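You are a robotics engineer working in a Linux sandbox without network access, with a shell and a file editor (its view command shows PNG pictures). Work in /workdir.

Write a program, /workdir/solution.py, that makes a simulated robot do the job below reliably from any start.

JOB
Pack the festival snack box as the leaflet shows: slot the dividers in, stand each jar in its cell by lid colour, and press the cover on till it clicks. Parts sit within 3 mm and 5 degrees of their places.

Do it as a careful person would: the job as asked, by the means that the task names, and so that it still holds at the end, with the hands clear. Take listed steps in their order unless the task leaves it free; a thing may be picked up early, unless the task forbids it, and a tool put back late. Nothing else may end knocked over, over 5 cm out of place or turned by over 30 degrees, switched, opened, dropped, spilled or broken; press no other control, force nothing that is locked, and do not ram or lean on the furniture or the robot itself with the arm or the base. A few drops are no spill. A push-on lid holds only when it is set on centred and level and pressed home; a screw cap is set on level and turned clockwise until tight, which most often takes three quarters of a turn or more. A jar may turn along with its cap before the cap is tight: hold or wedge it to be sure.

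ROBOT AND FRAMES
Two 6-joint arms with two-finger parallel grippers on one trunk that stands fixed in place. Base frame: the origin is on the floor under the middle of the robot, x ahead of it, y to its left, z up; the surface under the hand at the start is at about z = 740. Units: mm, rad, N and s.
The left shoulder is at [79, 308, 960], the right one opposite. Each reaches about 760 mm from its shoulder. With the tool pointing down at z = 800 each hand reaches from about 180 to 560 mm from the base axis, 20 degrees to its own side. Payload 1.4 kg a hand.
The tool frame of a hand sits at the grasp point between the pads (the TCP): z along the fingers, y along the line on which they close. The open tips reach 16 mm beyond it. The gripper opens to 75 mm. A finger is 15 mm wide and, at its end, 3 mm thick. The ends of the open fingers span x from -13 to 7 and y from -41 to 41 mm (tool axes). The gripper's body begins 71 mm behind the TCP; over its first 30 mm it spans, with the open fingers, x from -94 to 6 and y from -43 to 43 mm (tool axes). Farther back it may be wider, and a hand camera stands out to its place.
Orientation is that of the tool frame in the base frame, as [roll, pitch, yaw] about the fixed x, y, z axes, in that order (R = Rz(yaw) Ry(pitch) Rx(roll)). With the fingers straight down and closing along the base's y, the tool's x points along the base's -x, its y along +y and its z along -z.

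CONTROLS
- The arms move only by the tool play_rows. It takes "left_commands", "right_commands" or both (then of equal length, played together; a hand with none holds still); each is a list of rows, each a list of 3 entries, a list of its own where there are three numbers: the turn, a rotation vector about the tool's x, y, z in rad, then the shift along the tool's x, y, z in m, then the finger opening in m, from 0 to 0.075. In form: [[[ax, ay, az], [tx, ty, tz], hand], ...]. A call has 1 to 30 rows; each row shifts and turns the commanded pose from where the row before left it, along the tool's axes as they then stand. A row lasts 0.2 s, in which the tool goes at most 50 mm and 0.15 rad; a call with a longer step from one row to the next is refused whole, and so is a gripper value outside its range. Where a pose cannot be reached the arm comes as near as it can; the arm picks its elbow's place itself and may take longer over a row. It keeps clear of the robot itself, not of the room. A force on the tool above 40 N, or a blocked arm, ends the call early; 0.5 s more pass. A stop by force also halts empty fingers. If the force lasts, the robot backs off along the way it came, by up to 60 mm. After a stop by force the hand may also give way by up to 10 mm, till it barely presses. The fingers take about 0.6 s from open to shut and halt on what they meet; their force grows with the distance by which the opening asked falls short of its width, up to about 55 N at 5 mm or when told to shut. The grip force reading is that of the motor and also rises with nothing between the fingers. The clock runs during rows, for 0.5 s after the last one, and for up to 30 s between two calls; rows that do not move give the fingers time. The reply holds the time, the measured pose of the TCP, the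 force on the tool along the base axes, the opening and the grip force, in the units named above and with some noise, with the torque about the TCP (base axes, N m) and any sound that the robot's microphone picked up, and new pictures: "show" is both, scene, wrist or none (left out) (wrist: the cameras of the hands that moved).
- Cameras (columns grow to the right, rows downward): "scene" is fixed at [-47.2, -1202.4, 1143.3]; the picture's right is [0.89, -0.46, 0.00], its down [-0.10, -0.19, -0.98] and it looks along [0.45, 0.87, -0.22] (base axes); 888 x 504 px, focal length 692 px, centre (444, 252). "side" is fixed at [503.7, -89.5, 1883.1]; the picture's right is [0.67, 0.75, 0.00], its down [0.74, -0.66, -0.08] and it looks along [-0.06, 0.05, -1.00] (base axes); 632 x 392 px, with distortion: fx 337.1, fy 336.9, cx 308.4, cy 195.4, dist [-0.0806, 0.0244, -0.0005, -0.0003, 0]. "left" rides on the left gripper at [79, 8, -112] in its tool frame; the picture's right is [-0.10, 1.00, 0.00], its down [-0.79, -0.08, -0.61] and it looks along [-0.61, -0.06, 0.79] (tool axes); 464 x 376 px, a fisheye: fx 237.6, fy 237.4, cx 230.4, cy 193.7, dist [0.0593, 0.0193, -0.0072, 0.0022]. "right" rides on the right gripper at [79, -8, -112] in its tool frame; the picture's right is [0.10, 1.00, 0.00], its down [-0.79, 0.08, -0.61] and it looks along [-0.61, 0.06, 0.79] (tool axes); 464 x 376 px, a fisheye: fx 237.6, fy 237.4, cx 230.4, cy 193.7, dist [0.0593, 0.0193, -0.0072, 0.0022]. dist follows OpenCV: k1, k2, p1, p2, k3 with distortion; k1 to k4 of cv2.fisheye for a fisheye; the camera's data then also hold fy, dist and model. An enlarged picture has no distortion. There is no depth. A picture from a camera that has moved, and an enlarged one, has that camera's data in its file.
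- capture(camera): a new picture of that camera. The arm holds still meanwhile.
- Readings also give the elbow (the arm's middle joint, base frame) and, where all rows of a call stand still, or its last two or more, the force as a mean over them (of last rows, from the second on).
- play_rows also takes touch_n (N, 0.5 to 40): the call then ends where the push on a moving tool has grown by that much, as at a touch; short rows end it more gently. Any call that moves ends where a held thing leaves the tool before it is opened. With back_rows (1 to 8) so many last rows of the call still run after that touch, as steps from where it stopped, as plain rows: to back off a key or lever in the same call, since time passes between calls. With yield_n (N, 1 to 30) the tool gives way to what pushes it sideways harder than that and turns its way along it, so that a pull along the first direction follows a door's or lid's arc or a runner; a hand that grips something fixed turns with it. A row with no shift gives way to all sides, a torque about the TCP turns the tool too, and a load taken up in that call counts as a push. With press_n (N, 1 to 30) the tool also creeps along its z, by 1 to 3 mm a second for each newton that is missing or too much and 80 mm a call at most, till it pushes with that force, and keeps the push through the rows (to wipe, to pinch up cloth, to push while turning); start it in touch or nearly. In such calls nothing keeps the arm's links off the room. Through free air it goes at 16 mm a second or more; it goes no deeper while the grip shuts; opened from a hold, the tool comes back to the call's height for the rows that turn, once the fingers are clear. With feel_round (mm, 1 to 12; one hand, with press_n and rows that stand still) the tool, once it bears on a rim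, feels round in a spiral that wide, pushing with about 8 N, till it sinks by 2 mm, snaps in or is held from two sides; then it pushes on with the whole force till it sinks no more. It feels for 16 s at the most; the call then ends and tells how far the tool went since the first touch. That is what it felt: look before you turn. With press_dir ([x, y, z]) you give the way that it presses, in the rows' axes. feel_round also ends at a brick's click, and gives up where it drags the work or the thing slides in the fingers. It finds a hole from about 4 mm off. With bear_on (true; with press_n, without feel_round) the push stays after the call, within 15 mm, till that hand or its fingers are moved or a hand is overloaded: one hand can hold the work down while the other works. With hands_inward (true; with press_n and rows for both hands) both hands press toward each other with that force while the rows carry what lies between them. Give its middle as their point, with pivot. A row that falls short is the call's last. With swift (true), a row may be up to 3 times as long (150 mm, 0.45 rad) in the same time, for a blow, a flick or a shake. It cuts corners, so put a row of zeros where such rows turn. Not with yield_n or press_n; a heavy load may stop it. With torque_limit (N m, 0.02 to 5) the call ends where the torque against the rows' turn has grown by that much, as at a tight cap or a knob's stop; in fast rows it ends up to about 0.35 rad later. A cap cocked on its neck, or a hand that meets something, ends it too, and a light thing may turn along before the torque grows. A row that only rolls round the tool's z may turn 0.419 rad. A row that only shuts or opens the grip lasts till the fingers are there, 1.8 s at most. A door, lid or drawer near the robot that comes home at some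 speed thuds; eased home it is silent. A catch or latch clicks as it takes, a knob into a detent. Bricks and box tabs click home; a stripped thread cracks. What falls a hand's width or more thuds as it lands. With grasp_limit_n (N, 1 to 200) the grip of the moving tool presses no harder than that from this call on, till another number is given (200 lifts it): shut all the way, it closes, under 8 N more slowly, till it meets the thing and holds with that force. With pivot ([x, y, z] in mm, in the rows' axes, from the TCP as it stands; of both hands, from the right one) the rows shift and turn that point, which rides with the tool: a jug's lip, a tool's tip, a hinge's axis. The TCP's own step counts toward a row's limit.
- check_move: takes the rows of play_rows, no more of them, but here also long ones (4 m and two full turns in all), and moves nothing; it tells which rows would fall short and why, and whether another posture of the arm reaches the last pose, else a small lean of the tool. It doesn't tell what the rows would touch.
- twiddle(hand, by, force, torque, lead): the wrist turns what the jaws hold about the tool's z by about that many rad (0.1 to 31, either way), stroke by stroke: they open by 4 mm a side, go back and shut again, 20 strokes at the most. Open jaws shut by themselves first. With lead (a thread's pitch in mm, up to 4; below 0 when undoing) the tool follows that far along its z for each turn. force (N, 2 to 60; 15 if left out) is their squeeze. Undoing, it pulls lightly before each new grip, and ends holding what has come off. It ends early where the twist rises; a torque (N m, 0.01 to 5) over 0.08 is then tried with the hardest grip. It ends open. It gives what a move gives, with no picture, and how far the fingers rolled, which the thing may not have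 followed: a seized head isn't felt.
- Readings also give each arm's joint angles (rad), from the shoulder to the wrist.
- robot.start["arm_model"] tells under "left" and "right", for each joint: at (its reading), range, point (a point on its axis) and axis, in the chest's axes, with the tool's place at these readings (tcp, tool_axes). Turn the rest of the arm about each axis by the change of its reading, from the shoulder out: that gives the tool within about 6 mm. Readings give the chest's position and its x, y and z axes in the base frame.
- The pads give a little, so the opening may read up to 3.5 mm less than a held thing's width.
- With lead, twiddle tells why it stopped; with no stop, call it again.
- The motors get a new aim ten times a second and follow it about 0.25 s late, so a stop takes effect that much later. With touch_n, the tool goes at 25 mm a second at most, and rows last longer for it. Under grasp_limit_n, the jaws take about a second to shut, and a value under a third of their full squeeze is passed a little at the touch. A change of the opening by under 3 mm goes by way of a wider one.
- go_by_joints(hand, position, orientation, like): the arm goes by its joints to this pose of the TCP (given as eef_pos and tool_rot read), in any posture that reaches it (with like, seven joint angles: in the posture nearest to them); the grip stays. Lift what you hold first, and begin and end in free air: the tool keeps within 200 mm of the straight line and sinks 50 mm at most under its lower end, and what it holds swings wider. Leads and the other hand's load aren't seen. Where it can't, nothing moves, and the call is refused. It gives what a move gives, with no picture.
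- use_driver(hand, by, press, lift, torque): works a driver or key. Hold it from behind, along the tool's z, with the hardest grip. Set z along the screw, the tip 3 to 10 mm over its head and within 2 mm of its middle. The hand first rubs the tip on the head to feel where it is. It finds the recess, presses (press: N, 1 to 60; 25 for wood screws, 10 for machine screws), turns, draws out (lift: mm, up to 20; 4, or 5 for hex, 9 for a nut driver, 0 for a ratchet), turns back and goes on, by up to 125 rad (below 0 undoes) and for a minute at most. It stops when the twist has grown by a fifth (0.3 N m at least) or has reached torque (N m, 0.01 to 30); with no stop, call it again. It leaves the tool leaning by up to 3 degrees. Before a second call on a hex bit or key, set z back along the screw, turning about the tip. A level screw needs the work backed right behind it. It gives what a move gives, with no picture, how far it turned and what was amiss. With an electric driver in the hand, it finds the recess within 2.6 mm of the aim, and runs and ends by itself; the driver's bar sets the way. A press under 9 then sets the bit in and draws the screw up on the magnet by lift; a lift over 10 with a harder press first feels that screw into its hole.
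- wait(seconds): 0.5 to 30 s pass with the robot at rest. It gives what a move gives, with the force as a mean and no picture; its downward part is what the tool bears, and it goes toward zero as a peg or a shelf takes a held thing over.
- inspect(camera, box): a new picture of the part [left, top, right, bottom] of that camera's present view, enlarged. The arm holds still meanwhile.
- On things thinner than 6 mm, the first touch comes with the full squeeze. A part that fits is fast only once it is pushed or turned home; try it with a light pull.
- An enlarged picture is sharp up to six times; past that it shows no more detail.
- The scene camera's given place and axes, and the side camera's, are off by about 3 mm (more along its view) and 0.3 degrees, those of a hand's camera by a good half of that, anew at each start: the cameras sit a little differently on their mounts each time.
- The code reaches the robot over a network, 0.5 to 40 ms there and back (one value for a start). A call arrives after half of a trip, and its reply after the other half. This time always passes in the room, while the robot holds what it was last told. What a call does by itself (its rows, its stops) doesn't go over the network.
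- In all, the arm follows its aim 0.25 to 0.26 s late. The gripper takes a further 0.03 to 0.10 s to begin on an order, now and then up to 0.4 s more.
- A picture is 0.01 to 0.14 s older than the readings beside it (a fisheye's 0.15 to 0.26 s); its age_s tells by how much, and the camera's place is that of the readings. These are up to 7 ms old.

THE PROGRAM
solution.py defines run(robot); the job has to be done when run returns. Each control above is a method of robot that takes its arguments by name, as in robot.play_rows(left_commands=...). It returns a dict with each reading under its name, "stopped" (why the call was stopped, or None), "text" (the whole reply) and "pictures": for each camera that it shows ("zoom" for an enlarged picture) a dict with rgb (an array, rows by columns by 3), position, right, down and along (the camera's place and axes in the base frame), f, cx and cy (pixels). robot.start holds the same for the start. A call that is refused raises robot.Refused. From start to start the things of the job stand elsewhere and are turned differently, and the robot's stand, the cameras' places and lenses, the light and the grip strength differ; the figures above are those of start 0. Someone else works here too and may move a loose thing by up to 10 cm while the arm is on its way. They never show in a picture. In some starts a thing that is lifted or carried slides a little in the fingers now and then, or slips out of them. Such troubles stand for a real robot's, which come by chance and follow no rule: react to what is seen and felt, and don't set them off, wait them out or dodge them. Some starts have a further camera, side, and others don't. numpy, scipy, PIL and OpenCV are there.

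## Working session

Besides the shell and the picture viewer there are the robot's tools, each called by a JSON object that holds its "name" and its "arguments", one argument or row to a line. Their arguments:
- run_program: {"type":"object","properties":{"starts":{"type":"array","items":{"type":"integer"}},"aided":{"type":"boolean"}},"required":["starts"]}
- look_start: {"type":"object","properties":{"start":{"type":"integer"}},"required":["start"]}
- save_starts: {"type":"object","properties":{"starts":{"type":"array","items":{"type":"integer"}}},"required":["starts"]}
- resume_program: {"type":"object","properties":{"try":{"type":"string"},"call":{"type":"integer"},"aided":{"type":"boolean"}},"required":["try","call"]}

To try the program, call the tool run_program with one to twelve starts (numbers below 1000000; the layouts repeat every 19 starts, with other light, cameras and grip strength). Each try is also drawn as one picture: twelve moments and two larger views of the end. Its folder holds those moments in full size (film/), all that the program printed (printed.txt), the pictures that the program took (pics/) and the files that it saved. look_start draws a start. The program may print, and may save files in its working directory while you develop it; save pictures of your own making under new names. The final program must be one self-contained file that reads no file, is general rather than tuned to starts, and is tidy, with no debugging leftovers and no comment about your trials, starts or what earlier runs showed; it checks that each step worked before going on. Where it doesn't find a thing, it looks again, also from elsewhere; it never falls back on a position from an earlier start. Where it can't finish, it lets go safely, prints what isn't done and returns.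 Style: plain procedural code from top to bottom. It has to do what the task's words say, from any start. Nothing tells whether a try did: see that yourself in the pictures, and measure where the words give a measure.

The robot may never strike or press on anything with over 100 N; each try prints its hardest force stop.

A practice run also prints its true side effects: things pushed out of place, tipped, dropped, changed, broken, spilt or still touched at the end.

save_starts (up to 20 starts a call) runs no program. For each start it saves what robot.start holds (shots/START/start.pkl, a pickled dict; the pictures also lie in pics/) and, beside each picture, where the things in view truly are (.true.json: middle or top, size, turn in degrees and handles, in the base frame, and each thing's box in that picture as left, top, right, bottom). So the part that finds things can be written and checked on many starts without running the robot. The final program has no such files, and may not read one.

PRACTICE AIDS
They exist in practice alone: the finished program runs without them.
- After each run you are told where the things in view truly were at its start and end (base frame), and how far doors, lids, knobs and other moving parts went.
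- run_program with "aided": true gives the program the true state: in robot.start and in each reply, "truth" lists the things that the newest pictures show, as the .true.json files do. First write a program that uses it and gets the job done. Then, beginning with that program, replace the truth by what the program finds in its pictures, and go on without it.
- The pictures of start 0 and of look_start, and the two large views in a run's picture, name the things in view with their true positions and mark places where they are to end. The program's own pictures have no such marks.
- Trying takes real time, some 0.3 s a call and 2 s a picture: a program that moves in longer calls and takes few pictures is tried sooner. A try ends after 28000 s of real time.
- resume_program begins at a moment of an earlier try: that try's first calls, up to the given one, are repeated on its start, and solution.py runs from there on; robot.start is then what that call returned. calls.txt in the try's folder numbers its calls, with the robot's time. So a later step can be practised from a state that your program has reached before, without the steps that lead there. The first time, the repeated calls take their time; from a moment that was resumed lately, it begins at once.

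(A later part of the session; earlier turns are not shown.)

```bash
cd /workdir && sed -n 420,900p solution.py
```

```text
                       for pic, T, X, uv, normal, _, _ in outlines]).T
        sway = np.percentile(length(J, 1), 70) * scale
        score, exact = np.hstack([edge_scores(pic, *traced, int(np.clip(3 * sway + 3, 6, 90)))
                                  for pic, _, X, *traced in outlines if len(X)])
        dz = best_match(score, J, z, scale) if sway > 0.8 else 0 * z
        rows, noise = np.arange(len(J)), 0.5 ** 2 * max(1.0, len(J) / 25)
        for slack in (3.0, 2.0, 1.5, 1.2, 1.0):
            miss = exact - (J @ dz)[:, None]
            k = np.argmax(score * np.exp(-0.5 * (miss / (1.5 * slack)) ** 2), 1)
            weight = score[rows, k] / (1 + (miss[rows, k] / slack) ** 2) ** 2
            info = J.T @ (J * weight[:, None]) / noise
            dz = np.linalg.solve(info + unit, J.T @ (weight * exact[rows, k]) / noise - z)
        z = z + dz
    good = (score[rows, k] > 0.2) & (np.abs(exact[rows, k] - J @ dz) < 1.5)
    return dict(z=z, info=info, marks=marks, good=good)


def share_of(found, kind, whole=False):
    """The share of the marks that lie on an edge.

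    A divider looks alike all along, so no quarter of it may be amiss. To be seen whole it must show them all, and its notches.
    """
    good, (x, _, z) = found['good'], found['marks'].T
    share = good.sum() / max(len(good), 1)
    if kind not in HALF_LENGTH:
        return share
    groups = [good[np.digitize(x / HALF_LENGTH[kind], [-0.5, 0, 0.5]) == quarter] for quarter in range(4)]
    if whole:
        upright_edges = good[np.abs(z[:, None] - [0, DIVIDER_HEIGHT / 2, DIVIDER_HEIGHT]).min(1) > 0.5]
        return min(share, *(1.5 * group.sum() / max(len(group), 15) for group in groups + [upright_edges]))
    return min(share, *(1.7 * (group.sum() + 3) / (len(group) + 3) for group in groups))


# ---------------------------------------------------------------- what is known: the Kalman filter

# A joint's true angle differs from its reading by terms that go with: nothing, the load, the angle, the lead, chance.
JOINT_TERMS = np.radians([[0] * 6, [0] * 6, [0] * 6, [-0.21, -0.12, -0.08, -0.1, -0.16, -0.1], [0] * 6]).ravel()
JOINT_SIGMA = np.radians([[1.7] * 6, [0, 0.1, 0.1, 0.6, 0.6, 0], [0.4] * 6, [0.06] * 6, [0.15] * 6]).ravel()
SLIDE = [3.0, 0.3, 3.0, 0.01, 0.05, 0.01]


def camera_frame(shot):
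    return frame(Rotation.from_matrix(np.c_[shot['right'], shot['down'], shot['along']]).as_matrix(), shot['position'])


def new_world(robot):
    w = dict(robot=robot, arm={}, value={}, at={}, parent={}, P=np.zeros((0, 0)),
             wanted={}, kind={}, fumbled=[], lost_at={}, packed={}, fixtures=[], area=np.zeros((0, 3)), heard='')
    for hand in HANDS:
        q = read_joints(robot.start, hand)
        lens = inv(forward(hand, q)) @ camera_frame(robot.start['pictures'][hand])
        w['arm'][hand] = dict(q=q, command=forward(hand, q), lead=np.zeros(6), gap=75.0, width=75.0, lens=lens, holds=None,
                              weight=0.0)
        set_state(w, hand + ' shoulder', shift(*SHOULDER[hand]), [4, 4, 10, 0.004, 0.004, 0.004])
        set_state(w, hand + ' joints', JOINT_TERMS.copy(), JOINT_SIGMA)
        set_state(w, hand + ' camera', lens, [1.8, 1.8, 2.2, 0.004, 0.004, 0.004], hand)
    return w


def set_state(w, name, value, sigma, parent=None, H=None):
    """Gives an entry a new value with this uncertainty, beside what it takes over from other entries through H."""
    if name not in w['at']:
        w['at'][name] = slice(len(w['P']), len(w['P']) + len(sigma))
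        w['P'] = np.pad(w['P'], (0, len(sigma)))
    at, P = w['at'][name], w['P']
    H = np.zeros((len(sigma), len(P))) if H is None else np.pad(H, ((0, 0), (0, len(P) - H.shape[1])))
    shared = H @ P
    P[at], P[:, at] = shared, shared.T
    P[at, at] = shared @ H.T
    w['value'][name], w['parent'][name] = value, parent
    loosen(w, name, sigma)


def loosen(w, name, sigma):
    """Adds uncertainty to an entry: in its own axes, or for a held part in those of the tool, about the pads."""
    spread = np.diag(sigma)
    if name in w['kind'] and w['parent'][name]:
        spread = adjoint(inv(w['value'][name]) @ shift(*PAD)) @ spread
    w['P'][w['at'][name], w['at'][name]] += spread @ spread.T


def own_sigma(T, sigma):
    """An uncertainty along a part, across it and up, turned into the part's own axes."""
    R = (shift(yaw=-yaw_of(T)) @ T)[:3, :3]
    return np.sqrt(np.square(sigma) @ block_diag(R, R) ** 2)


def set_resting(w, name, T, sigma):
    set_state(w, name, T, own_sigma(T, sigma))


def joint_terms(hand, q, lead):
    factors = (np.ones(6), weight_torques(hand, q) - [0, 10, 6, 0, 0, 0], q, np.clip(lead / band(hand, q), -1, 1), np.ones(6))
    return np.hstack([np.diag(factor) for factor in factors])


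def locate(w, name):
    """The pose of a hand, a camera or a part, and how it moves, in its own axes, with the filter's entries."""
    if name is None:
        return np.eye(4), np.zeros((6, len(w['P'])))
    if name in HANDS:
        terms = joint_terms(name, w['arm'][name]['q'], w['arm'][name]['lead'])
        q = w['arm'][name]['q'] + terms @ w['value'][name + ' joints']
        parent, at, own = name + ' shoulder', w['at'][name + ' joints'], shift(*-SHOULDER[name]) @ forward(name, q)
        moves = block_diag(own[:3, :3].T, own[:3, :3].T) @ jacobian(name, q) @ terms
    else:
        parent, at, own, moves = w['parent'][name], w['at'][name], w['value'][name], np.eye(6)
    T, H = locate(w, parent)
    H = adjoint(inv(own)) @ H
    H[:, at] += moves
    return T @ own, H


def pose(w, name):
    return locate(w, name)[0]


def relate(w, seen_from, name):
    (A, HA), (B, HB) = locate(w, seen_from), locate(w, name)
    return inv(A) @ B, HB - adjoint(inv(B) @ A) @ HA


def place_of(w, name):
    return inv(pose(w, 'box')) @ pose(w, name)


def correct(w, H, spread, z, info):
    """Takes in a measurement: what H describes was found at spread @ z, where spread @ spread.T was its covariance."""
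    gain = w['P'] @ H.T @ np.linalg.inv(spread).T
    unit = np.eye(len(z))
    P = w['P'] - gain @ (unit - np.linalg.inv(unit + info)) @ gain.T
    w['P'] = (P + P.T) / 2
    change = gain @ z
    for name, value in w['value'].items():
        step = change[w['at'][name]]
        w['value'][name] = value @ twist(step) if value.ndim == 2 else value + step


def note_joints(w, hand, q, lead):
    """Takes in a new posture; the chance term of the joints' errors fades with the way gone."""
    arm = w['arm'][hand]
    kept = np.exp(-0.03 - length(q - arm['q']) / 0.6)
    at = slice(w['at'][hand + ' joints'].stop - 6, w['at'][hand + ' joints'].stop)
    w['value'][hand + ' joints'][-6:] *= kept
    w['P'][at] *= kept
    w['P'][:, at] *= kept
    w['P'][at, at] += np.diag(JOINT_SIGMA[-6:] ** 2) * (1 - kept ** 2)
    arm.update(q=q, lead=lead)


def scene_of(w, pic, without=None):
    """All known parts and both hands in the camera's frame."""
    to_camera = inv(pose(w, pic['camera']) @ pic['turn'])
    parts = [(pose(w, name), kind) for name, kind in w['kind'].items() if name != without]
    return ([(to_camera @ T, shape_of(kind, T)) for T, kind in parts]
            + [(to_camera @ pose(w, hand), pic['hands'][hand]) for hand in HANDS])


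def measure(w, pic, name, least=None, count=10, surprise=6.0):
    """Looks for a part near its known place. Where enough of its outline is there, the filter takes that in."""
    kind, (T, H) = w['kind'][name], relate(w, pic['camera'], name)
    blur = np.diag([0.15, 0.15, 0.15, 0.001, 0.001, 0.001]) ** 2
    spread = np.linalg.cholesky(H @ w['P'] @ H.T + blur)
    found = fit([(pic, inv(pic['turn']) @ T, scene_of(w, pic, name))], shape_of(kind, pose(w, name)), spread)
    share, least = share_of(found, kind, least is not None), least or (0.6 if kind in COLOURS else 0.45)
    seen = share >= least and found['good'].sum() >= count and length(found['z']) < surprise
    if seen:
        correct(w, H, spread, found['z'], found['info'])
        pic['seen'].add(name)
    elif kind in COLOURS and not w['parent'][name] and len(found['good']) >= 25 and share < 0.35 and length(T[:3, 3]) < 400:
        pic['gone'].add(name)
    return seen


def measure_all(w, pic):
    """Measures every known part, the box first. A held part that is not where it was may have slid in the fingers."""
    eye = pose(w, pic['camera'])[:3, 3]
    for name in sorted(w['kind'], key=lambda name: (name != 'box', length(pose(w, name)[:3, 3] - eye))):
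        if not w['parent'][name]:
            measure(w, pic, name)
        elif not measure(w, pic, name, surprise=3.5):
            loosen(w, name, SLIDE)
            measure(w, pic, name)


def picture_of(w, hand, shot):
    arm = w['arm'][hand]
    return dict(rgb=shot['rgb'].astype(np.float32), f=shot['f'], centre=np.array([shot['cx'], shot['cy']]) - 0.5,
                camera=hand + ' camera', turn=inv(forward(hand, arm['q']) @ arm['lens']) @ camera_frame(shot),
                hands={h: hand_shape(w['arm'][h]['width']) for h in HANDS}, seen=set(), gone=set())


def forget(w, name, offset=0.0):
    w['lost_at'][name] = np.r_[pose(w, name)[:2, 3] + offset, BOARD]
    del w['kind'][name]


def look(w, hand, toward=None, half=150):
    """Takes a picture with a hand's camera, measures the known parts in it and looks for the missing ones."""
    whole = w['robot'].start['pictures'][hand]
    middle = np.array([whole['cx'], 0])
    if toward is not None:
        ray = apply(inv(pose(w, hand + ' camera')), toward)
        middle = [whole['cx'], whole['cy']] + whole['f'] * np.arccos(ray[2] / length(ray)) * ray[:2] / (length(ray[:2]) + 1e-9)
    u, v = np.clip(middle, half, np.array(whole['rgb'].shape[1::-1]) - half).astype(int).tolist()
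    reply = w['robot'].inspect(camera=hand, box=[u - half, v - half, u + half, v + half])
    pic = picture_of(w, hand, reply['pictures']['zoom'])
    measure_all(w, pic)
    for name in sorted(pic['gone'] - set(w['packed'])) if toward is None else ():
        forget(w, name)
    pic['eye'] = pose(w, pic['camera']) @ pic['turn']
    discover(w, pic)
    pic['scene'] = scene_of(w, pic)
    return pic


# ---------------------------------------------------------------- moving

SAG = np.radians([0, -0.25, -0.05, -0.17, 0, 0])
DRAG = 0.88                   # share of the band by which a moving joint trails
STIFFNESS = np.array([80, 80, 80, 10, 10, 10]) * 1000.0
CRUISE = BOARD + 145
STRETCHED = -0.75             # beyond this elbow angle the hand comes down on an arc, not plumb
OVERRUN = 100.0               # how far a travelling hand goes on before a stop takes effect
FINGER = np.array([(x, y, 16 - h) for h in (0, 8, 16, 24, 32, 40, 50, 62, 76)
                   for x, thick in ((-2 - 0.75 * h, 0.35), (2.5 - 0.4 * h, 0.35), (7, 0.1)) for y in (0, 3.5 + thick * h)])
GRIPPER_BODY = corners((-94, -44, 6), (-58, -20, 20, 58), (-71, -110))
CAMERA_BODY = corners((-16, 0, 16), (-16, 16), (-16, 0, 16))


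class Slipped(Exception):
    """The part has left the fingers."""


def joints_for(w, hand, T, rough=False):
    """The joint readings at which the tool truly is at T."""
    true = inverse(hand, shift(*SHOULDER[hand]) @ inv(w['value'][hand + ' shoulder']) @ T)
    errors = w['value'][hand + ' joints']
    return true - (errors[:6] if rough else joint_terms(hand, true - errors[:6], np.zeros(6)) @ errors)


def note_reply(w, hand, reply):
    arm = w['arm'][hand]
    q = read_joints(reply, hand)
    note_joints(w, hand, q, inverse(hand, arm['command']) - SAG - q)
    arm.update(width=reply[hand + '_width'], force=np.array(reply[hand + '_force']))
    w['heard'] += str(reply.get('heard', ''))


def reset_commands(w):
    """After a stop the commanded poses are not known; this sets them to where the tools are."""
    for hand, arm in w['arm'].items():
        arm['command'] = forward(hand, arm['q'])
        try:
            note_reply(w, hand, w['robot'].go_by_joints(
                hand=hand, position=arm['command'][:3, 3].tolist(),
                orientation=Rotation.from_matrix(arm['command'][:3, :3]).as_euler('xyz').tolist()))
        except w['robot'].Refused:
            pass


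def play(w, hand, aims):
    """Commands these joint angles in turn, and lets the arm come to rest. False if the robot stopped short."""
    arm, start, steps, done = w['arm'][hand], pose(w, hand), [], True
    for aim in aims:
        goal = forward(hand, aim + SAG + arm['weight'] * jacobian(hand, aim, PAD)[2] / STIFFNESS)
        way = untwist(inv(arm['command']) @ goal)
        for left in range(int(max(length(way[:3]) / 48, length(way[3:]) / 0.145)) + 1, 0, -1):
            steps.append((untwist(inv(arm['command']) @ goal) / left / [1000, 1000, 1000, 1, 1, 1]).round(4))
            arm['command'] = arm['command'] @ frame(rot(steps[-1][3:]), steps[-1][:3] * 1000)
    rows = [[step[3:].tolist(), step[:3].tolist(), arm['gap'] / 1000] for step in steps + [np.zeros(6)] * 3]
    while rows and done:
        reply = w['robot'].play_rows(**{hand + '_commands': rows[:30]})
        note_reply(w, hand, reply)
        rows, done = rows[30:], not reply['stopped'] and 'out of reach' not in reply['text']
    if not done:
        reset_commands(w)
    if arm['holds'] and arm['width'] < 0.3 * arm['grip']['width']:
        way_back = (start - pose(w, hand))[:2, 3]
        forget(w, arm['holds'], way_back * min(1, OVERRUN / (length(way_back) + 1)))
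        arm.update(holds=None, weight=0.0)
        raise Slipped
    return done


def set_gap(w, hand, gap):
    w['arm'][hand]['gap'] = gap
    play(w, hand, [])


def eased(rows):
    """Shares of a way, one a row, that start and end gently; at top speed the way would take so many rows."""
    share = np.linspace(0, 1, int(1.5 * rows) + 4)[1:, None]
    return share ** 2 * (3 - 2 * share)


def leg(w, hand, start, goal, speed, straight=True):
    """Joint angles, one set a row, that take the tool from start to goal. speed: mm a row at the most."""
    way = untwist(inv(start) @ goal)
    share = eased(max(length(way[:3]) / speed, length(way[3:]) / 0.13))
    if straight:
        return [joints_for(w, hand, start @ twist(way * s)) for s in share]
    return list(joints_for(w, hand, start) * (1 - share) + joints_for(w, hand, goal) * share)


def follow(w, hand, path, wiggle=0.0):
    """Takes the joints along a path, each led by what its friction takes. A wiggle of the wrist helps a part to slide in."""
    arm, aims = w['arm'][hand], []
    lead = arm['lead'] - arm['weight'] * jacobian(hand, arm['q'], PAD)[2] / STIFFNESS
    sense = np.clip(lead / band(hand, arm['q']) / DRAG, -1, 1)
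    wiggle = np.broadcast_to(wiggle, len(path))
    for row, (last, q) in enumerate(itertools.pairwise([joints_for(w, hand, pose(w, hand))] + path)):
        sense = np.clip(sense + (q - last) / 0.0015, -1, 1)
        if wiggle[row]:
            sense[3:] = np.minimum(wiggle[row], [9, 9, 1.4]) * (-1) ** ((row + np.arange(3)) // 2) * (row < len(path) - 1)
        aims.append(q + sense * DRAG * (band(hand, q) - w['value'][hand + ' joints'][18:24]))
    return play(w, hand, aims)


def move(w, hand, goal, speed=15.0, wiggle=0.0):
    return follow(w, hand, leg(w, hand, pose(w, hand), goal, speed), wiggle)


def misfit(T, goal, points):
    """How far the points lie from where they would be at the goal: sideways, and in height."""
    miss = apply(T, points) - apply(goal, points)
    return length(miss[:, :2], 1).max(), np.abs(miss[:, 2]).max()


def settle(w, hand, goal, points, within):
    """Brings these points of the tool to the goal. A fading to and fro of the command frees the wrist from its friction."""
    bias = np.zeros(6)
    for _ in range(5):
        here = pose(w, hand)
        sideways, height = misfit(here, goal, points)
        if sideways < within and height < 3.5:
            return True
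        q, far = joints_for(w, hand, here), sideways > 6 or height > 3.5
        weights = np.r_[np.tile([1, 1, 1 if far else 0.2], len(points)) / np.sqrt(len(points)), [80 if far else 20] * 3]
        J = weights[:, None] * np.vstack([jacobian(hand, q, point)[:3] for point in points] + [jacobian(hand, q)[3:]])
        miss = weights * np.r_[(apply(goal, points) - apply(here, points)).ravel(), rotvec(goal[:3, :3] @ here[:3, :3].T)]
        if far:
            step = np.linalg.solve(J.T @ J + np.diag([1, 1, 12.0 ** 2, 1, 1, 1]), J.T @ miss)
            follow(w, hand, list(q + step * eased(min(max(sideways, height) / 3, 10))))
            continue
        free = np.array([1, 0, 0, 1, 1, 1])
        for least in ([2, 0, 0, 0, 0, 0], 0.3, 0):
            step = np.linalg.lstsq(J * free, miss, rcond=1e-6)[0]
            free = free * (np.abs(step) * length(J, 0) >= least)
        swings = np.r_[np.repeat(np.linspace(1.4, 0.7, 6) * (-1) ** np.arange(6), 2), 0]
        play(w, hand, [q + step + (swing * band(hand, q) - bias) * free for swing in swings])
        bias += 0.4 * (joints_for(w, hand, pose(w, hand)) - q - step) * free
    return False


def hand_points(w, hand, gap):
    """Points on the fingers, the gripper's body and the camera, in the tool's frame."""
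    finger = FINGER + [0, gap / 2, 0]
    return np.vstack([finger, finger * [1, -1, 1], GRIPPER_BODY, CAMERA_BODY + w['arm'][hand]['lens'][:3, 3]])


def obstacles(w, without=None):
    """The planes that bound each thing standing about."""
    return w['fixtures'] + [piece['planes'] @ inv(w['value'][name]) for name, kind in w['kind'].items()
                            if name != without and w['parent'][name] is None for piece in BULK[kind]]


def clearance(points, things):
    if not things:
        return np.inf
    planes = np.vstack(things)
    firsts = np.cumsum([0] + [len(thing) for thing in things[:-1]])
    return np.maximum.reduceat(points @ planes[:, :3].T + planes[:, 3], firsts, axis=1).min()


def raised(T, height):
    return shift(z=max(height - T[2, 3], 0)) @ T


def backed(tool, distance):
    """The tool drawn back upward, in the plane between its fingers."""
    up = [0, 0, 1] - tool[2, 1] * tool[:3, 1]
    return shift(*up * distance / length(up)) @ tool


def rest_pose(hand):
    return frame(tool_axes(0.9 * SIDE[hand]), SHOULDER[hand] + [130, 200 * SIDE[hand], 20])


def off_the_stop(w, hand, T):
    """The pose, pitched about its middle as far as the end stop of the wrist asks."""
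    for _ in range(4):
        q = joints_for(w, hand, T)
        T = frame(rot(rot([0, 0, q[0]]) @ [0, min(JOINT_RANGE[1, 3] - q[3], 0) / 2, 0]) @ T[:3, :3], T[:3, 3])
    return T


def travel_height(w, hand, start, end):
    """The height at which the hand and its load pass over everything, however they swing on the way."""
    points, held = hand_points(w, hand, 75), w['arm'][hand]['holds']
    if held:
        points = np.vstack([points, apply(w['value'][held], BLOCK[w['kind'][held]]['points'])])
    postures = np.linspace(inverse(hand, raised(start, CRUISE)), inverse(hand, raised(end, CRUISE)), 12)
    return CRUISE + max(BOARD + KNOB_TOP + 8 - min(apply(forward(hand, q), points)[:, 2].min() for q in postures), 0)


def travel(w, hand, goal):
    """Takes the hand to the goal over the top of everything."""
    for _ in range(3):
        here = pose(w, hand)
        if length((here - goal)[:2, 3]) < 10 and length(untwist(inv(here) @ goal)[3:]) < 0.2:
            return move(w, hand, goal, 25)
        height = travel_height(w, hand, here, goal)
        start, end = (off_the_stop(w, hand, raised(T, height)) for T in (here, goal))
        swing, _, elbow = joints_for(w, hand, goal)[:3]
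        if elbow < STRETCHED:
            end = shift(*rot([0, 0, swing]) @ [-0.25 * (end - goal)[2, 3], 0, 0]) @ end
        path = leg(w, hand, here, start, 35) if here[2, 3] < height - 5 else []
        path += leg(w, hand, start, end, 42, straight=False)
        path += leg(w, hand, end, goal, 25, elbow > STRETCHED) if goal[2, 3] < height else []
        if follow(w, hand, path):
            return True
    return False


def park(w, hand):
    if length((pose(w, hand) - rest_pose(hand))[:3, 3]) > 40:
        travel(w, hand, rest_pose(hand))


def strain(w, hand, T):
    """How awkward a pose is for the arm; infinite out of reach."""
    q = joints_for(w, hand, T, rough=True)
    if np.any(q < JOINT_RANGE[0]) or np.any(q > JOINT_RANGE[1]):
        return np.inf
    return (max(-0.6 - q[2], 0) / 0.3) ** 2 + (max(-0.82 - q[2], 0) / 0.06) ** 2 + q[4] ** 2 + 0.1 * q[5] ** 2


def view_pose(w, hand, point, distance, turn, tilt, things):
    """The steepest pose from which the hand's camera sees the point past the fingers, or None."""
    heading = np.arctan2(*(point - SHOULDER[hand])[1::-1]) + turn
    for tilt in np.arange(tilt, 0.95, 0.05):
        R = tool_axes(heading, tilt)
        T = frame(R, point - R @ (w['arm'][hand]['lens'][:3, 3] + distance * np.array([-0.31, 0, 0.95])))
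        T = raised(T, BOARD + 110)
        if strain(w, hand, T) < 1.5 and clearance(apply(T, hand_points(w, hand, 75)), things) > 25:
            return T
    return None


def view(w, hand, point, distance, turn=0.0, tilt=0.0):
    """Goes and looks at a point. Gives the picture, or None if the hand has no view of it."""
    goal = view_pose(w, hand, np.array(point), distance, turn, tilt, obstacles(w))
    if goal is None:
        return None
    park(w, OTHER[hand])
    w['arm'][hand]['gap'] = 75.0
    travel(w, hand, goal)
    return look(w, hand)


def watch(w, hand, point):
    """Brings the other hand's camera to where it sees this hand's work from the side. False if there is no such place."""
    helper, held = OTHER[hand], w['arm'][hand]['holds']
    busy = [(hand, piece) for piece in hand_shape(75)] + ([(held, BLOCK[w['kind'][held]])] if held else [])
    things = obstacles(w) + [swollen(piece, 45)['planes'] @ inv(pose(w, name)) for name, piece in busy]
    for distance in (380, 430, 480, 540):
        goal = view_pose(w, helper, point, distance, 0, 0.65, things)
        if goal is not None:
            w['arm'][helper]['gap'] = 75.0
            if length((pose(w, helper) - goal)[:3, 3]) > 20:
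                travel(w, helper, goal)
            return True
    return False


# ---------------------------------------------------------------- finding the parts

VIEWS = ((0, 0), (0.7, 0.3), (-0.7, 0.3))      # turn and tilt of the hand
ROUND_THE_BOX = [(x, y, 0) for x, y in ((-90, -230), (-90, -370), (70, -350), (70, -210), (-160, 1), (-140, 270), (0, 270),
                                        (0, 0), (-60, 430), (0, -500))]
```

```bash
cd /workdir && sed -n 900,1310p solution.py
```

```text
                                        (0, 0), (-60, 430), (0, -500))]
GRID = 2.0
GRID_X, GRID_Y = np.arange(150, 870, GRID), np.arange(-700, 800, GRID)
# Seen from above, each kind is a patch: its height, its half sizes, and the step in which its turn is tried.
PATCH = dict(box=(15, 84, 113, 0.1), cover=(2, 92, 122, 0.035), long=(28, 115, 1.5, 0.025), short=(16, 86, 5, 0.06),
             **{'flat long': (14, 109, 7, 0.04), 'flat short': (14, 84, 11, 0.06)}, **dict.fromkeys(COLOURS, (49, 21, 21, np.pi)))

# What it takes to believe in a part: the uncertainty of its patch, the share and count of marks on edges, the distance.
PROOF = dict(dict.fromkeys(COLOURS, ([3, 3, 0, 0, 0, 0], 0.8, 24, 450)),
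             box=([15, 15, 0, 0, 0, 0.08], 0.5, 150, 800), cover=([4, 4, 0, 0, 0, 0.03], 0.45, 150, 480),
             long=([2, 2, 0, 0, 0, 0.02], 0.6, 65, 450), short=([6, 4, 0, 0, 0, 0.04], 0.6, 60, 450))
FALLEN_PROOF = dict(dict.fromkeys(COLOURS, (0.68, 30)), cover=(0.47, 220), long=(0.71, 120), short=(0.62, 100))


def evidence(pic, kind):
    """How much each pixel looks like a part of this kind."""
    rgb = cv2.GaussianBlur(pic['rgb'], (0, 0), 0.8)
    tints = tint(rgb)
    if kind == 'flat long':
        uneven = cv2.morphologyEx(np.log(rgb.min(2) + 8), cv2.MORPH_GRADIENT, np.ones((5, 5)))
        return (1 - np.tanh(np.maximum(uneven - 0.03, 0) / 0.1)) * likeness(tints, PAINT_NUMBER['bright'])
    if kind in ('long', 'cover'):
        level = np.log(rgb.min(2) + 8) if kind == 'long' else np.ascontiguousarray(tints[..., 1])
        ridge = np.tanh(cv2.morphologyEx(level, cv2.MORPH_TOPHAT, np.ones((11, 11))) / 0.2)
        return ridge * likeness(tints, PAINT_NUMBER['bright' if kind == 'long' else 'gold'])
    paint = PAINT_NUMBER[kind if kind in COLOURS else 'gold' if kind == 'box' else 'orange']
    return likeness(tints, paint) * np.clip(tints @ USUAL[paint] / (USUAL[paint] @ USUAL[paint]) / 0.6, 0, 1)


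def stencil(kind, yaw):
    """Weights that reward evidence on the kind's patch and punish it just around."""
    _, half_x, half_y, _ = PATCH[kind]
    size = int(np.hypot(half_x, half_y) / GRID) + 6
    x, y = np.mgrid[-size:size + 1, -size:size + 1] * GRID
    beyond = np.maximum(np.abs(x * np.cos(yaw) + y * np.sin(yaw)) - half_x, np.abs(y * np.cos(yaw) - x * np.sin(yaw)) - half_y)
    if kind in COLOURS:
        beyond = np.hypot(x, y) - half_x
    if kind == 'cover':
        beyond = np.abs(beyond) - 2.5
    on, around = beyond < 0.5, (beyond > 4) & (beyond < 10)
    return (on / on.sum() - 0.8 * around / around.sum()).astype(np.float32)


def candidates(pics, kind, height):
    """Where the pictures may show this kind's patch at this height: the match and the patch's pose, the best first."""
    _, half_x, half_y, step = PATCH[kind]
    ground = np.stack(np.meshgrid(GRID_X, GRID_Y, [BOARD + height], indexing='ij'), -1)[:, :, 0]
    pixels = [(pic, project(pic, apply(inv(pic['eye']), ground))) for pic in pics]
    chart = np.mean([sample(evidence(pic, kind).astype(np.float32), uv) * in_picture(pic, uv) for pic, uv in pixels], 0)
    best, best_yaw = np.full(chart.shape, -1.0), np.zeros(chart.shape)
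    for yaw in np.arange(-np.pi / 2, np.pi / 2, step):
        match = cv2.filter2D(chart, -1, stencil(kind, yaw), borderType=cv2.BORDER_CONSTANT)
        best_yaw[match > best] = yaw
        best = np.maximum(best, match)
    found = []
    while best.max() > 0.2 / len(pics) and len(found) < 8:
        at = np.unravel_index(best.argmax(), best.shape)
        found.append((best[at], shift(*ground[at], best_yaw[at])))
        near = np.abs(apply(inv(found[-1][1]), ground))
        best[(near[..., 0] < 1.5 * half_x) & (near[..., 1] < half_y + 12)] = -1
    return found


def by_notches(pic, T):
    """Shifts a long divider onto the three notches in its top edge. None if they are not there."""
    x, y = np.arange(-135, 136), np.arange(-7, 7.5, 0.5)
    strip = np.stack(np.meshgrid(x, y, [DIVIDER_HEIGHT]), -1)[:, :, 0]
    uv = project(pic, apply(inv(pic['eye']) @ T, strip))
    level = cv2.blur(np.log(sample(pic['rgb'], uv).min(2) + 8), (3, 3))
    depth = cv2.dilate(np.minimum(np.roll(level, 7, 1), np.roll(level, -7, 1)) - level, np.ones((7, 1)))
    weakest = np.min([np.roll(depth, k * int(PITCH), 1) for k in (-1, 0, 1)], 0) * (np.abs(x) < 25)
    row, column = np.unravel_index(cv2.blur(weakest, (1, 7)).argmax(), weakest.shape)
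    return T @ shift(x[column], y[row]) if weakest[row, column] > 0.08 and in_picture(pic, uv).all() else None


def over_box(w, point):
    return np.all(np.abs(apply(inv(pose(w, 'box')), point)[:2]) < BOX[:2])


def overlaps(w, kind, T):
    """Whether a part at T would stand in a known one."""
    shares = np.arange(0, 0.95 if kind in HALF_LENGTH else 0.65, 0.1)
    core = apply(T, np.vstack([FEET[kind] * share + [0, 0, 10] for share in shares]))
    return any(clearance(core, [BLOCK[other]['planes'] @ inv(pose(w, name))]) < 5 for name, other in w['kind'].items())


def missing(w, kind=None):
    return [name for name in w['wanted'] if name not in w['kind'] and kind in (None, w['wanted'][name])]


def discover(w, pic):
    """Looks in a picture for missing parts that stand on the board. It takes more views to find a lost divider or cover."""
    for kind, (sigma, share, count, farthest) in PROOF.items():
        names = [name for name in missing(w, kind) if kind in COLOURS or name not in w['lost_at']]
        for _, patch in candidates([pic], kind, PATCH[kind][0]) if names else ():
            T = laid_down(w, kind, patch)
            T = by_notches(pic, T) if kind == 'long' else T
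            if T is None or not names or overlaps(w, kind, T) or length((T - pic['eye'])[:3, 3]) > farthest:
                continue
            set_state(w, names[0], T, sigma)
            w['kind'][names[0]] = kind
            if measure(w, pic, names[0], share, count):
                names.pop(0)
            else:
                del w['kind'][names[0]]


def in_area(w, point, margin):
    return np.all(w['area'] @ [*point[:2], 1] < margin)


def fallen_guesses(w, pics, kind, fellows):
    """Poses in which a part of this kind may lie, each with its uncertainty."""
    if kind in COLOURS:
        turns = [shift(yaw=yaw) @ rolled(roll) for roll in (0.7, np.pi / 2) for yaw in np.arange(0, 6.2, 1 / roll)]
        ways, sigma = {kind: [np.eye(4)] + turns}, [5, 5, 5, 0.17, 0.17, 0.17]
    elif kind == 'cover':
        ways, sigma = {kind: [np.eye(4)]}, [4, 4, 5, 0.06, 0.06, 0.03]
    else:
        rolls = {kind: (0, -0.5, 0.5), 'flat ' + kind: (-1.7, -1.2, 1.2, 1.7)}
        ways, sigma = {patch: map(rolled, angles) for patch, angles in rolls.items()}, [7, 3, 4, 0.15, 0.08, 0.03]
    taken = [BLOCK[kind]['planes'] @ inv(T) for T in fellows]
    for patch, turns in ways.items():
        heights, kept = range(19 if patch in ('long', *COLOURS) else 1, 90, 9), []
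        spots = [spot for height in heights for spot in candidates(pics, patch, height) if in_area(w, spot[1][:3, 3], 25)]
        for _, T in sorted(spots, key=lambda spot: -spot[0]):
            if all(length((inv(T) @ other)[:3, 3] / [PATCH[patch][1] + 10, PATCH[patch][2] + 10, 30]) > 1 for other in kept):
                kept.append(T)
        for T, turn in itertools.product([T for T in kept if clearance(T[None, :3, 3], taken) > 4][:4], turns):
            own = turn @ shift(z=-PATCH[patch][0])
            yield T @ own, adjoint(inv(own)) * sigma


def body_texture(pic, T):
    """How uneven the picture is where the snacks of a jar at T would be."""
    uv = project(pic, apply(inv(pic['eye']) @ T, corners((-8, 0, 8), (-8, 0, 8), range(8, 24, 2))))
    return np.std(np.log(sample(pic['rgb'], uv[None]).sum(2) + 24))


def lowest(kind, T):
    return apply(T, BLOCK[kind]['points'])[:, 2].min()


def laid_down(w, kind, T):
    """The pose with the part's lowest face laid on the board or on the floor of the box."""
    block = BLOCK[kind]
    normals, middle = block['planes'][:, :3] @ T[:3, :3].T, apply(T, block['middle'])
    T = frame(Rotation.align_vectors([0, 0, -1], normals[normals[:, 2].argmin()])[0].as_matrix(), middle) @ shift(*-middle) @ T
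    return shift(z=BOARD + FLOOR * ('box' in w['kind'] and over_box(w, middle)) - lowest(kind, T)) @ T


def discover_fallen(w, pics, name):
    """Looks in several views of one spot for a part in any attitude and at any height. Its known fellows are masked."""
    kind, best = w['wanted'][name], (0, None)
    fellows = [pose(w, other) for other in w['kind'] if w['kind'][other] == kind]
    mask = [dict(swollen(BLOCK[kind], 2), paint=PAINT_NUMBER['hand'])]
    scenes = [(pic, pic['scene'] + [(inv(pic['eye']) @ T, mask) for T in fellows]) for pic in pics]
    for T, spread in fallen_guesses(w, pics, kind, fellows):
        for scale in (1, 0.4):
            found = fit([(pic, inv(pic['eye']) @ T, scene) for pic, scene in scenes], shape_of(kind, T), scale * spread)
            T, share, count = T @ twist(scale * spread @ found['z']), share_of(found, kind, True), found['good'].sum()
            if share < 0.3:
                break
        merit = share * count ** 0.2
        if kind in COLOURS:
            merit *= 1 + 0.3 * np.tanh(np.median([body_texture(pic, T) for pic in pics]) / 0.1)
        if np.all(np.array([merit, share, count]) > [best[0], *FALLEN_PROOF[kind]]) and lowest(kind, T) > BOARD - 5:
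            best = merit, T
    if best[0]:
        laid = laid_down(w, kind, best[1])
        if max(misfit(laid, best[1], BLOCK[kind]['points'])) < 4.5:
            set_resting(w, name, laid, [2, 2, 0, 0, 0, 0.02])
        else:
            set_resting(w, name, best[1], [2, 2, 2, 0.05, 0.02, 0.02])
        w['kind'][name] = kind


def nearer_hand(point):
    return min(HANDS, key=lambda hand: length(point - SHOULDER[hand]))


def search(w, points, kind=None, distance=330.0, views=VIEWS[:1]):
    """Looks at these points until no part of this kind is missing."""
    for (turn, tilt), point in itertools.product(views, points):
        if missing(w, kind):
            view(w, nearer_hand(point), point, distance, turn, tilt)
    return not missing(w, kind)


def find_box(w):
    """Finds the box and calibrates both arms on it. From then on its place counts as exact, and all else is told from it."""
    w['wanted'] = {'box': 'box'}
    if not search(w, [np.array([x, y, BOARD]) for x in (520, 380, 640) for y in (80, -120, 280, -320)], 'box', 450, VIEWS):
        return False
    for hand in HANDS:
        for distance, turn, tilt in ((330, 0, 0.1), (230, 0.7 * SIDE[hand], 0), (230, -0.6 * SIDE[hand], 0)):
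            view(w, hand, pose(w, 'box')[:3, 3], distance, turn, tilt)
    H = locate(w, 'box')[1]
    correct(w, H, np.linalg.cholesky(H @ w['P'] @ H.T + 1e-10 * np.eye(6)), np.zeros(6), 1e6 * np.eye(6))
    return True


def find_parts(w, kind):
    """Looks from three sides for the missing parts of a kind: where they were lost from sight, then all round the box."""
    points = [w['lost_at'][name] for name in missing(w, kind) if name in w['lost_at']]
    clues = points or [pose(w, name)[:3, 3] for name in w['kind'] if w['kind'][name] == kind] or [pose(w, 'box')[:3, 3]]
    for point in points + sorted(apply(pose(w, 'box'), ROUND_THE_BOX), key=lambda point: length(point - clues, 1).min()):
        pics = [pic for way in VIEWS if missing(w, kind) and (pic := view(w, nearer_hand(point), point, 290, *way))]
        for name in missing(w, kind) if len(pics) > 1 else ():
            discover_fallen(w, pics, name)


def note_fixtures(w):
    """Notes the cleats round the box, the racks in which the dividers stand, and the area that the kit takes up."""
    blocks = [('box', piece) for piece in SHAPES['box'] if piece['paint'] == PAINT_NUMBER['hand']]
    blocks += [(name, solid(corners((-6, 6), (-7.5, 7.5), (0, 6)) + [share * HALF_LENGTH[kind], 0, 0], 'board', False))
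               for name, kind in w['kind'].items() if kind in HALF_LENGTH for share in (-0.4, 0.4)]
    w['fixtures'] += [piece['planes'] @ inv(pose(w, name)) for name, piece in blocks]
    w['area'] = ConvexHull(np.vstack([apply(pose(w, name), FEET[kind])[:, :2] for name, kind in w['kind'].items()])).equations


# ---------------------------------------------------------------- reading the leaflet

def panel_outlines(w, pic):
    """The corners of each dark four-sided patch behind the box: top left, top right, bottom right, bottom left."""
    camera = inv(pose(w, 'box')) @ pic['eye']
    whiteness = cv2.GaussianBlur(pic['rgb'].min(2), (0, 0), 0.8)
    for level in np.geomspace(45, 200, 12):
        mask = cv2.morphologyEx((whiteness < level).astype(np.uint8), cv2.MORPH_OPEN, np.ones((3, 3)))
        for contour in cv2.findContours(mask, cv2.RETR_LIST, cv2.CHAIN_APPROX_SIMPLE)[0]:
            hull = cv2.convexHull(contour)
            quad = cv2.approxPolyDP(hull, 0.025 * cv2.arcLength(hull, True), True)[:, 0].astype(np.float32)
            if len(quad) == 4 and cv2.contourArea(contour) > max(1200, 0.85 * cv2.contourArea(hull)):
                rays = np.c_[(quad - pic['centre']) / pic['f'], np.ones(4)] @ camera[:3, :3].T
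                if np.all(rays[:, 0] > 0.05):
                    left, up = (rays[:, 1:] / rays[:, :1]).T
                    by_height = np.argsort(-up)
                    yield quad[sorted(by_height[:2], key=lambda i: -left[i]) + sorted(by_height[2:], key=lambda i: left[i])]


def read_panel(pic, quad):
    """The lid colours in the leaflet's view from above, far row first and from the left. None for any other patch."""
    frame_corners = np.float32([(1, 1), (1, -1), (-1, -1), (-1, 1)]) * np.float32(BOX[:2])
    warp = cv2.getPerspectiveTransform(frame_corners, quad)
    crossings = corners((PITCH / 2, -PITCH / 2), (PITCH, 0, -PITCH), (0,))[:, :2]
    patch = corners((-1, 0, 1), (-1, 0, 1), (0,))[:, :2]
    spots = np.vstack([CELLS[:, None] + 8 * patch, crossings[:, None] + 4 * patch, 1.15 * frame_corners[:, None] + patch])
    tints = tint(sample(cv2.GaussianBlur(pic['rgb'], (0, 0), 0.8), cv2.perspectiveTransform(spots, warp)))
    hues = USUAL[[PAINT_NUMBER[colour] for colour in COLOURS]]
    votes = np.argmax((tints[:-4] - np.median(tints[-4:], (0, 1))) @ hues.T / length(hues, 1), 2)
    lids, between = votes[:len(CELLS)], votes[len(CELLS):]
    if np.all(lids == lids[:, :1]) and np.mean(between == COLOURS.index('yellow')) > 0.9 and len(set(lids[:, 0])) > 2:
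        return [COLOURS[vote] for vote in lids[:, 0]]
    return None


def read_leaflet(w):
    """Looks along the leaflet behind the box until its view from above can be read."""
    for y, tilt, hand in itertools.product((0, 150, -150, 300), (0.45, 0.7), HANDS[::-1]):
        pic = view(w, hand, apply(pose(w, 'box'), [BOX[0] + 60, y, 40]), 300, 0.4 * SIDE[hand], tilt)
        for quad in panel_outlines(w, pic) if pic else ():
            colours = read_panel(pic, quad)
            if colours:
                return colours
    return None


# ---------------------------------------------------------------- choosing grasps

def grip(axes, point, closing, width, gap, cost):
    """A way to hold a part. closing marks the part's axes that the pads may close along; gap is the opening before."""
    return dict(tool=frame(axes, point - axes @ PAD), closing=np.array(closing), width=width, gap=gap, cost=cost, leans=0)


def divider_grips(on_top, across):
    """By the top edge at these places along it, or across the width if the divider lies flat."""
    grips = [dict(grip(tool_axes(0, tilt), [x, 0, z], [0, 1, 0], 3, 20, 2 * tilt ** 2 + (x / 60) ** 2 + (x > 0) + extra), leans=leans)
             for z, leans, extra in ((20.5, 0.3, 0), (10, 0.8, 3)) for tilt in np.arange(0, 0.75, 0.1) for x in on_top]
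    return grips + [grip(rot([np.pi / 2, 0, 0]) @ tool_axes(heading, tilt), [side * x, 0, DIVIDER_HEIGHT / 2], [0, 0, 1],
                         DIVIDER_HEIGHT, 41, 10 * tilt ** 2 + (x / 50) ** 2)
                    for heading in (0, np.pi) for tilt in (-0.3, 0, 0.3, 0.6) for x in across for side in (-1, 1)]


GRIPS = dict.fromkeys(COLOURS, [grip(tool_axes(0, tilt), [0, 0, 44.5], [1, 1, 0], 44, 53, 2 * tilt ** 2 + (tilt < 0))
                                for tilt in np.r_[-15, -12, -9:10, 12, 15, 18] / 10])
GRIPS.update(long=divider_grips((-20, -42, -74, 20), (20, 74, 92, 106)), short=divider_grips((0, -52), (12, 52, 66, 78)),
             cover=[grip(tool_axes(heading, tilt), [0, 0, 58], [1, 1, 0], 30, 55, 2 * tilt ** 2)
                    for heading in np.arange(12) * np.pi / 12 for tilt in np.arange(0, 0.75, 0.1)])


def grasp_at(w, hand, tool, gap, things, may_sink):
    """The cost of a pose of the open hand. Fingertips that would sink into the board are lifted onto it."""
    cost = strain(w, hand, tool) if tool[2, 2] < -0.35 else np.inf
    if cost == np.inf:
        return dict(cost=cost)
    points = apply(tool, hand_points(w, hand, gap))
    sunk = max(BOARD - points[:, 2].min(), 0)
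    asides = [aside * tool[:3, 1] + [0, 0, sunk] for aside in ((0, -3.5, 3.5) if may_sink > 0 else (0,))]
    rooms = [min(clearance(points + aside, things), 4 if length(aside[:2]) else 7) for aside in asides]
    room = max(rooms)
    if room < -1 or points[:, 2].min() < BOARD - may_sink:
        return dict(cost=np.inf)
    cost = max(cost, strain(w, hand, backed(tool, 38))) + (max(7 - room, 0) / 3) ** 2 + 5 * tool[2, 1] ** 2
    return dict(cost=cost, tool=shift(*asides[np.argmax(rooms)]) @ tool, gap=gap, on_board=sunk > 0)


def lean_cost(lean):
    return min(50 * abs(lean), 7 + 10 * abs(lean))


def grasps(w, name, T, leans=()):
    """For each hand and grip, the easiest grasp of the part at T. By its top edge a divider may be held leaning."""
    kind, things, found = w['kind'][name], obstacles(w, name), {}
    if not over_box(w, T[:3, 3]):
        things.append(BLOCK['box']['planes'] @ inv(pose(w, 'box')))
    turns = [shift(yaw=turn) for turn in np.linspace(0, 2 * np.pi, 24 if kind in COLOURS else 2, endpoint=False)]
    for hand, (number, way) in itertools.product(HANDS, enumerate(GRIPS[kind])):
        best = dict(cost=np.inf)
        for lean in [0] + [side * lean for lean in leans for side in (-1, 1) if lean < way['leans']]:
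            cost = way['cost'] + lean_cost(lean)
            gap, leaning = way['gap'] + 65 * max(abs(lean) - 0.15, 0), T @ rolled(lean)
            for turn in turns if cost < best['cost'] else ():
                grasp = grasp_at(w, hand, leaning @ turn @ way['tool'], gap, things, 14 if way['closing'][2] else -3)
                if cost + grasp['cost'] < best['cost']:
                    found[hand, number] = best = dict(grasp, cost=cost + grasp['cost'], lean=abs(lean))
    return found


def free_spots(w, name):
    """Spots on the board among the parts' first places with room for a jar, those between the arms first."""
    box = pose(w, 'box')
    things = obstacles(w, name) + [BLOCK['box']['planes'] @ inv(box)]
    points = apply(box, corners(range(-200, 100, 20), range(-400, 400, 20), (0,)))
    spots = []
    for point in sorted(points, key=lambda point: max(length(point - SHOULDER[hand]) for hand in HANDS)):
        if (in_area(w, point, -JAR[0]) and clearance(point[None], things) > 2 * JAR[0]
                and all(length(point - spot) > 70 for spot in spots)):
            spots.append(point)
    return [shift(*spot) for spot in spots[:12]]


def ledges(w, name):
    """Poses of a divider that lies flat across a near corner of the box or the cover, its top edge outward."""
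    found = []
    for support, kind in w['kind'].items():
        if kind in ('box', 'cover'):
            T, top = pose(w, support), BLOCK[kind]['points'][:, 2].max()
            for corner, (skew, along) in itertools.product(FEET[kind], ((0, 0), (-0.35, 0), (0.35, 0), (-0.35, -20), (0.35, 20))):
                outward = np.arctan2(*np.sign(corner[1::-1])) + skew
                ledge = T @ shift(*corner[:2], top + 1.5, outward + np.pi / 2) @ shift(along, 40) @ rolled(np.pi / 2)
                above = apply(ledge, corners(np.linspace(-1.1, 1.1, 25) * HALF_LENGTH[w['kind'][name]], (0,), (-10, 14, 38)))
                if apply(T, corner)[0] < T[0, 3] and clearance(above, obstacles(w, name)) > 0:
                    found.append(ledge)
    return found


def stopovers(w, name):
    """Where a part can be left to be gripped anew: the places for the last stop, and those for a stop before that."""
    if w['kind'][name] in HALF_LENGTH:
        yield from [ledges(w, name)] * 2
    elif w['kind'][name] in COLOURS:
        spots = free_spots(w, name)
        yield spots
        yield spots + [T @ shift(z=JAR[0], yaw=turn) @ rolled(np.pi / 2) @ shift(z=-JAR[1] / 2)
                       for T in spots[::2] for turn in np.arange(4) * np.pi / 2]


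def best_transfer(w, name, source, puts):
    """The easiest way to take the part at source with a hand and a grip that can also put it down."""
    takes = grasps(w, name, source, (0.2, 0.4, 0.6, 0.75) if source[2, 2] < 0.99 else ())
    plans = [dict(cost=take['cost'] + puts[hand, number]['cost'], name=name, hand=hand, grip=GRIPS[w['kind'][name]][number],
                  take=take, put=puts[hand, number]) for (hand, number), take in takes.items() if (hand, number) in puts]
    return min(plans, key=lambda plan: plan['cost'], default=None)


def plan_transfer(w, names, place):
    """The next transfer on the way of one of these parts to a place in the box: straight there, else to a stopover."""
    def puts_at(name, T, onward=0.0):
        found = grasps(w, name, T, () if onward else np.arange(1, 6) * 0.03)
        return {key: dict(put, cost=put['cost'] + onward, place=inv(pose(w, 'box')) @ T, last=not onward)
                for key, put in found.items()}

    puts = {name: puts_at(name, pose(w, 'box') @ place) for name in names}
    plans = [plan for name in names if (plan := best_transfer(w, name, pose(w, name), puts[name]))]
    if plans:
        return min(plans, key=lambda plan: plan['cost'])
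    for name in names:
        for stops in stopovers(w, name):
            ways = [way for T in stops if (onward := best_transfer(w, name, T, puts[name]))
                    for way in puts_at(name, T, onward['cost']).items()]
            puts[name] = dict(sorted(ways, key=lambda way: -way[1]['cost']))
            if plan := best_transfer(w, name, pose(w, name), puts[name]):
                return plan
    return None


def plan_slide(w, names, place):
    """A push that brings a fallen divider out of a nook in which the fingers cannot get round it."""
    for distance, name, turn in itertools.product((45, 65, 100, 140), names, (0, np.pi)):
        T, end, things = pose(w, name) @ shift(yaw=turn), HALF_LENGTH[w['kind'][name]], obstacles(w, name)
        lane = apply(T, corners(end + np.arange(4, distance + 8, 2), (0,), (5, 14, 23)))
        if (clearance(lane, things) < 0 or not in_area(w, lane[-1], 25)
                or not plan_transfer(dict(w, value={**w['value'], name: T @ shift(distance - 5)}), [name], place)):
            continue
        for heading, hand in itertools.product((0, 0.5, -0.5, 1, -1, np.pi), HANDS):
            first, last = (frame(tool_axes(yaw_of(T) + heading), [*apply(T, [x, 0, 12])[:2], BOARD + 12])
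                           for x in (-end - 16, -end - 3 + distance))
            if all(grasp_at(w, hand, tool, 0, things, 14)['cost'] < 9 for tool in (first, last)):
                return dict(name=name, hand=hand, first=first, last=last, way=distance * T[:2, 0])
    return None
```

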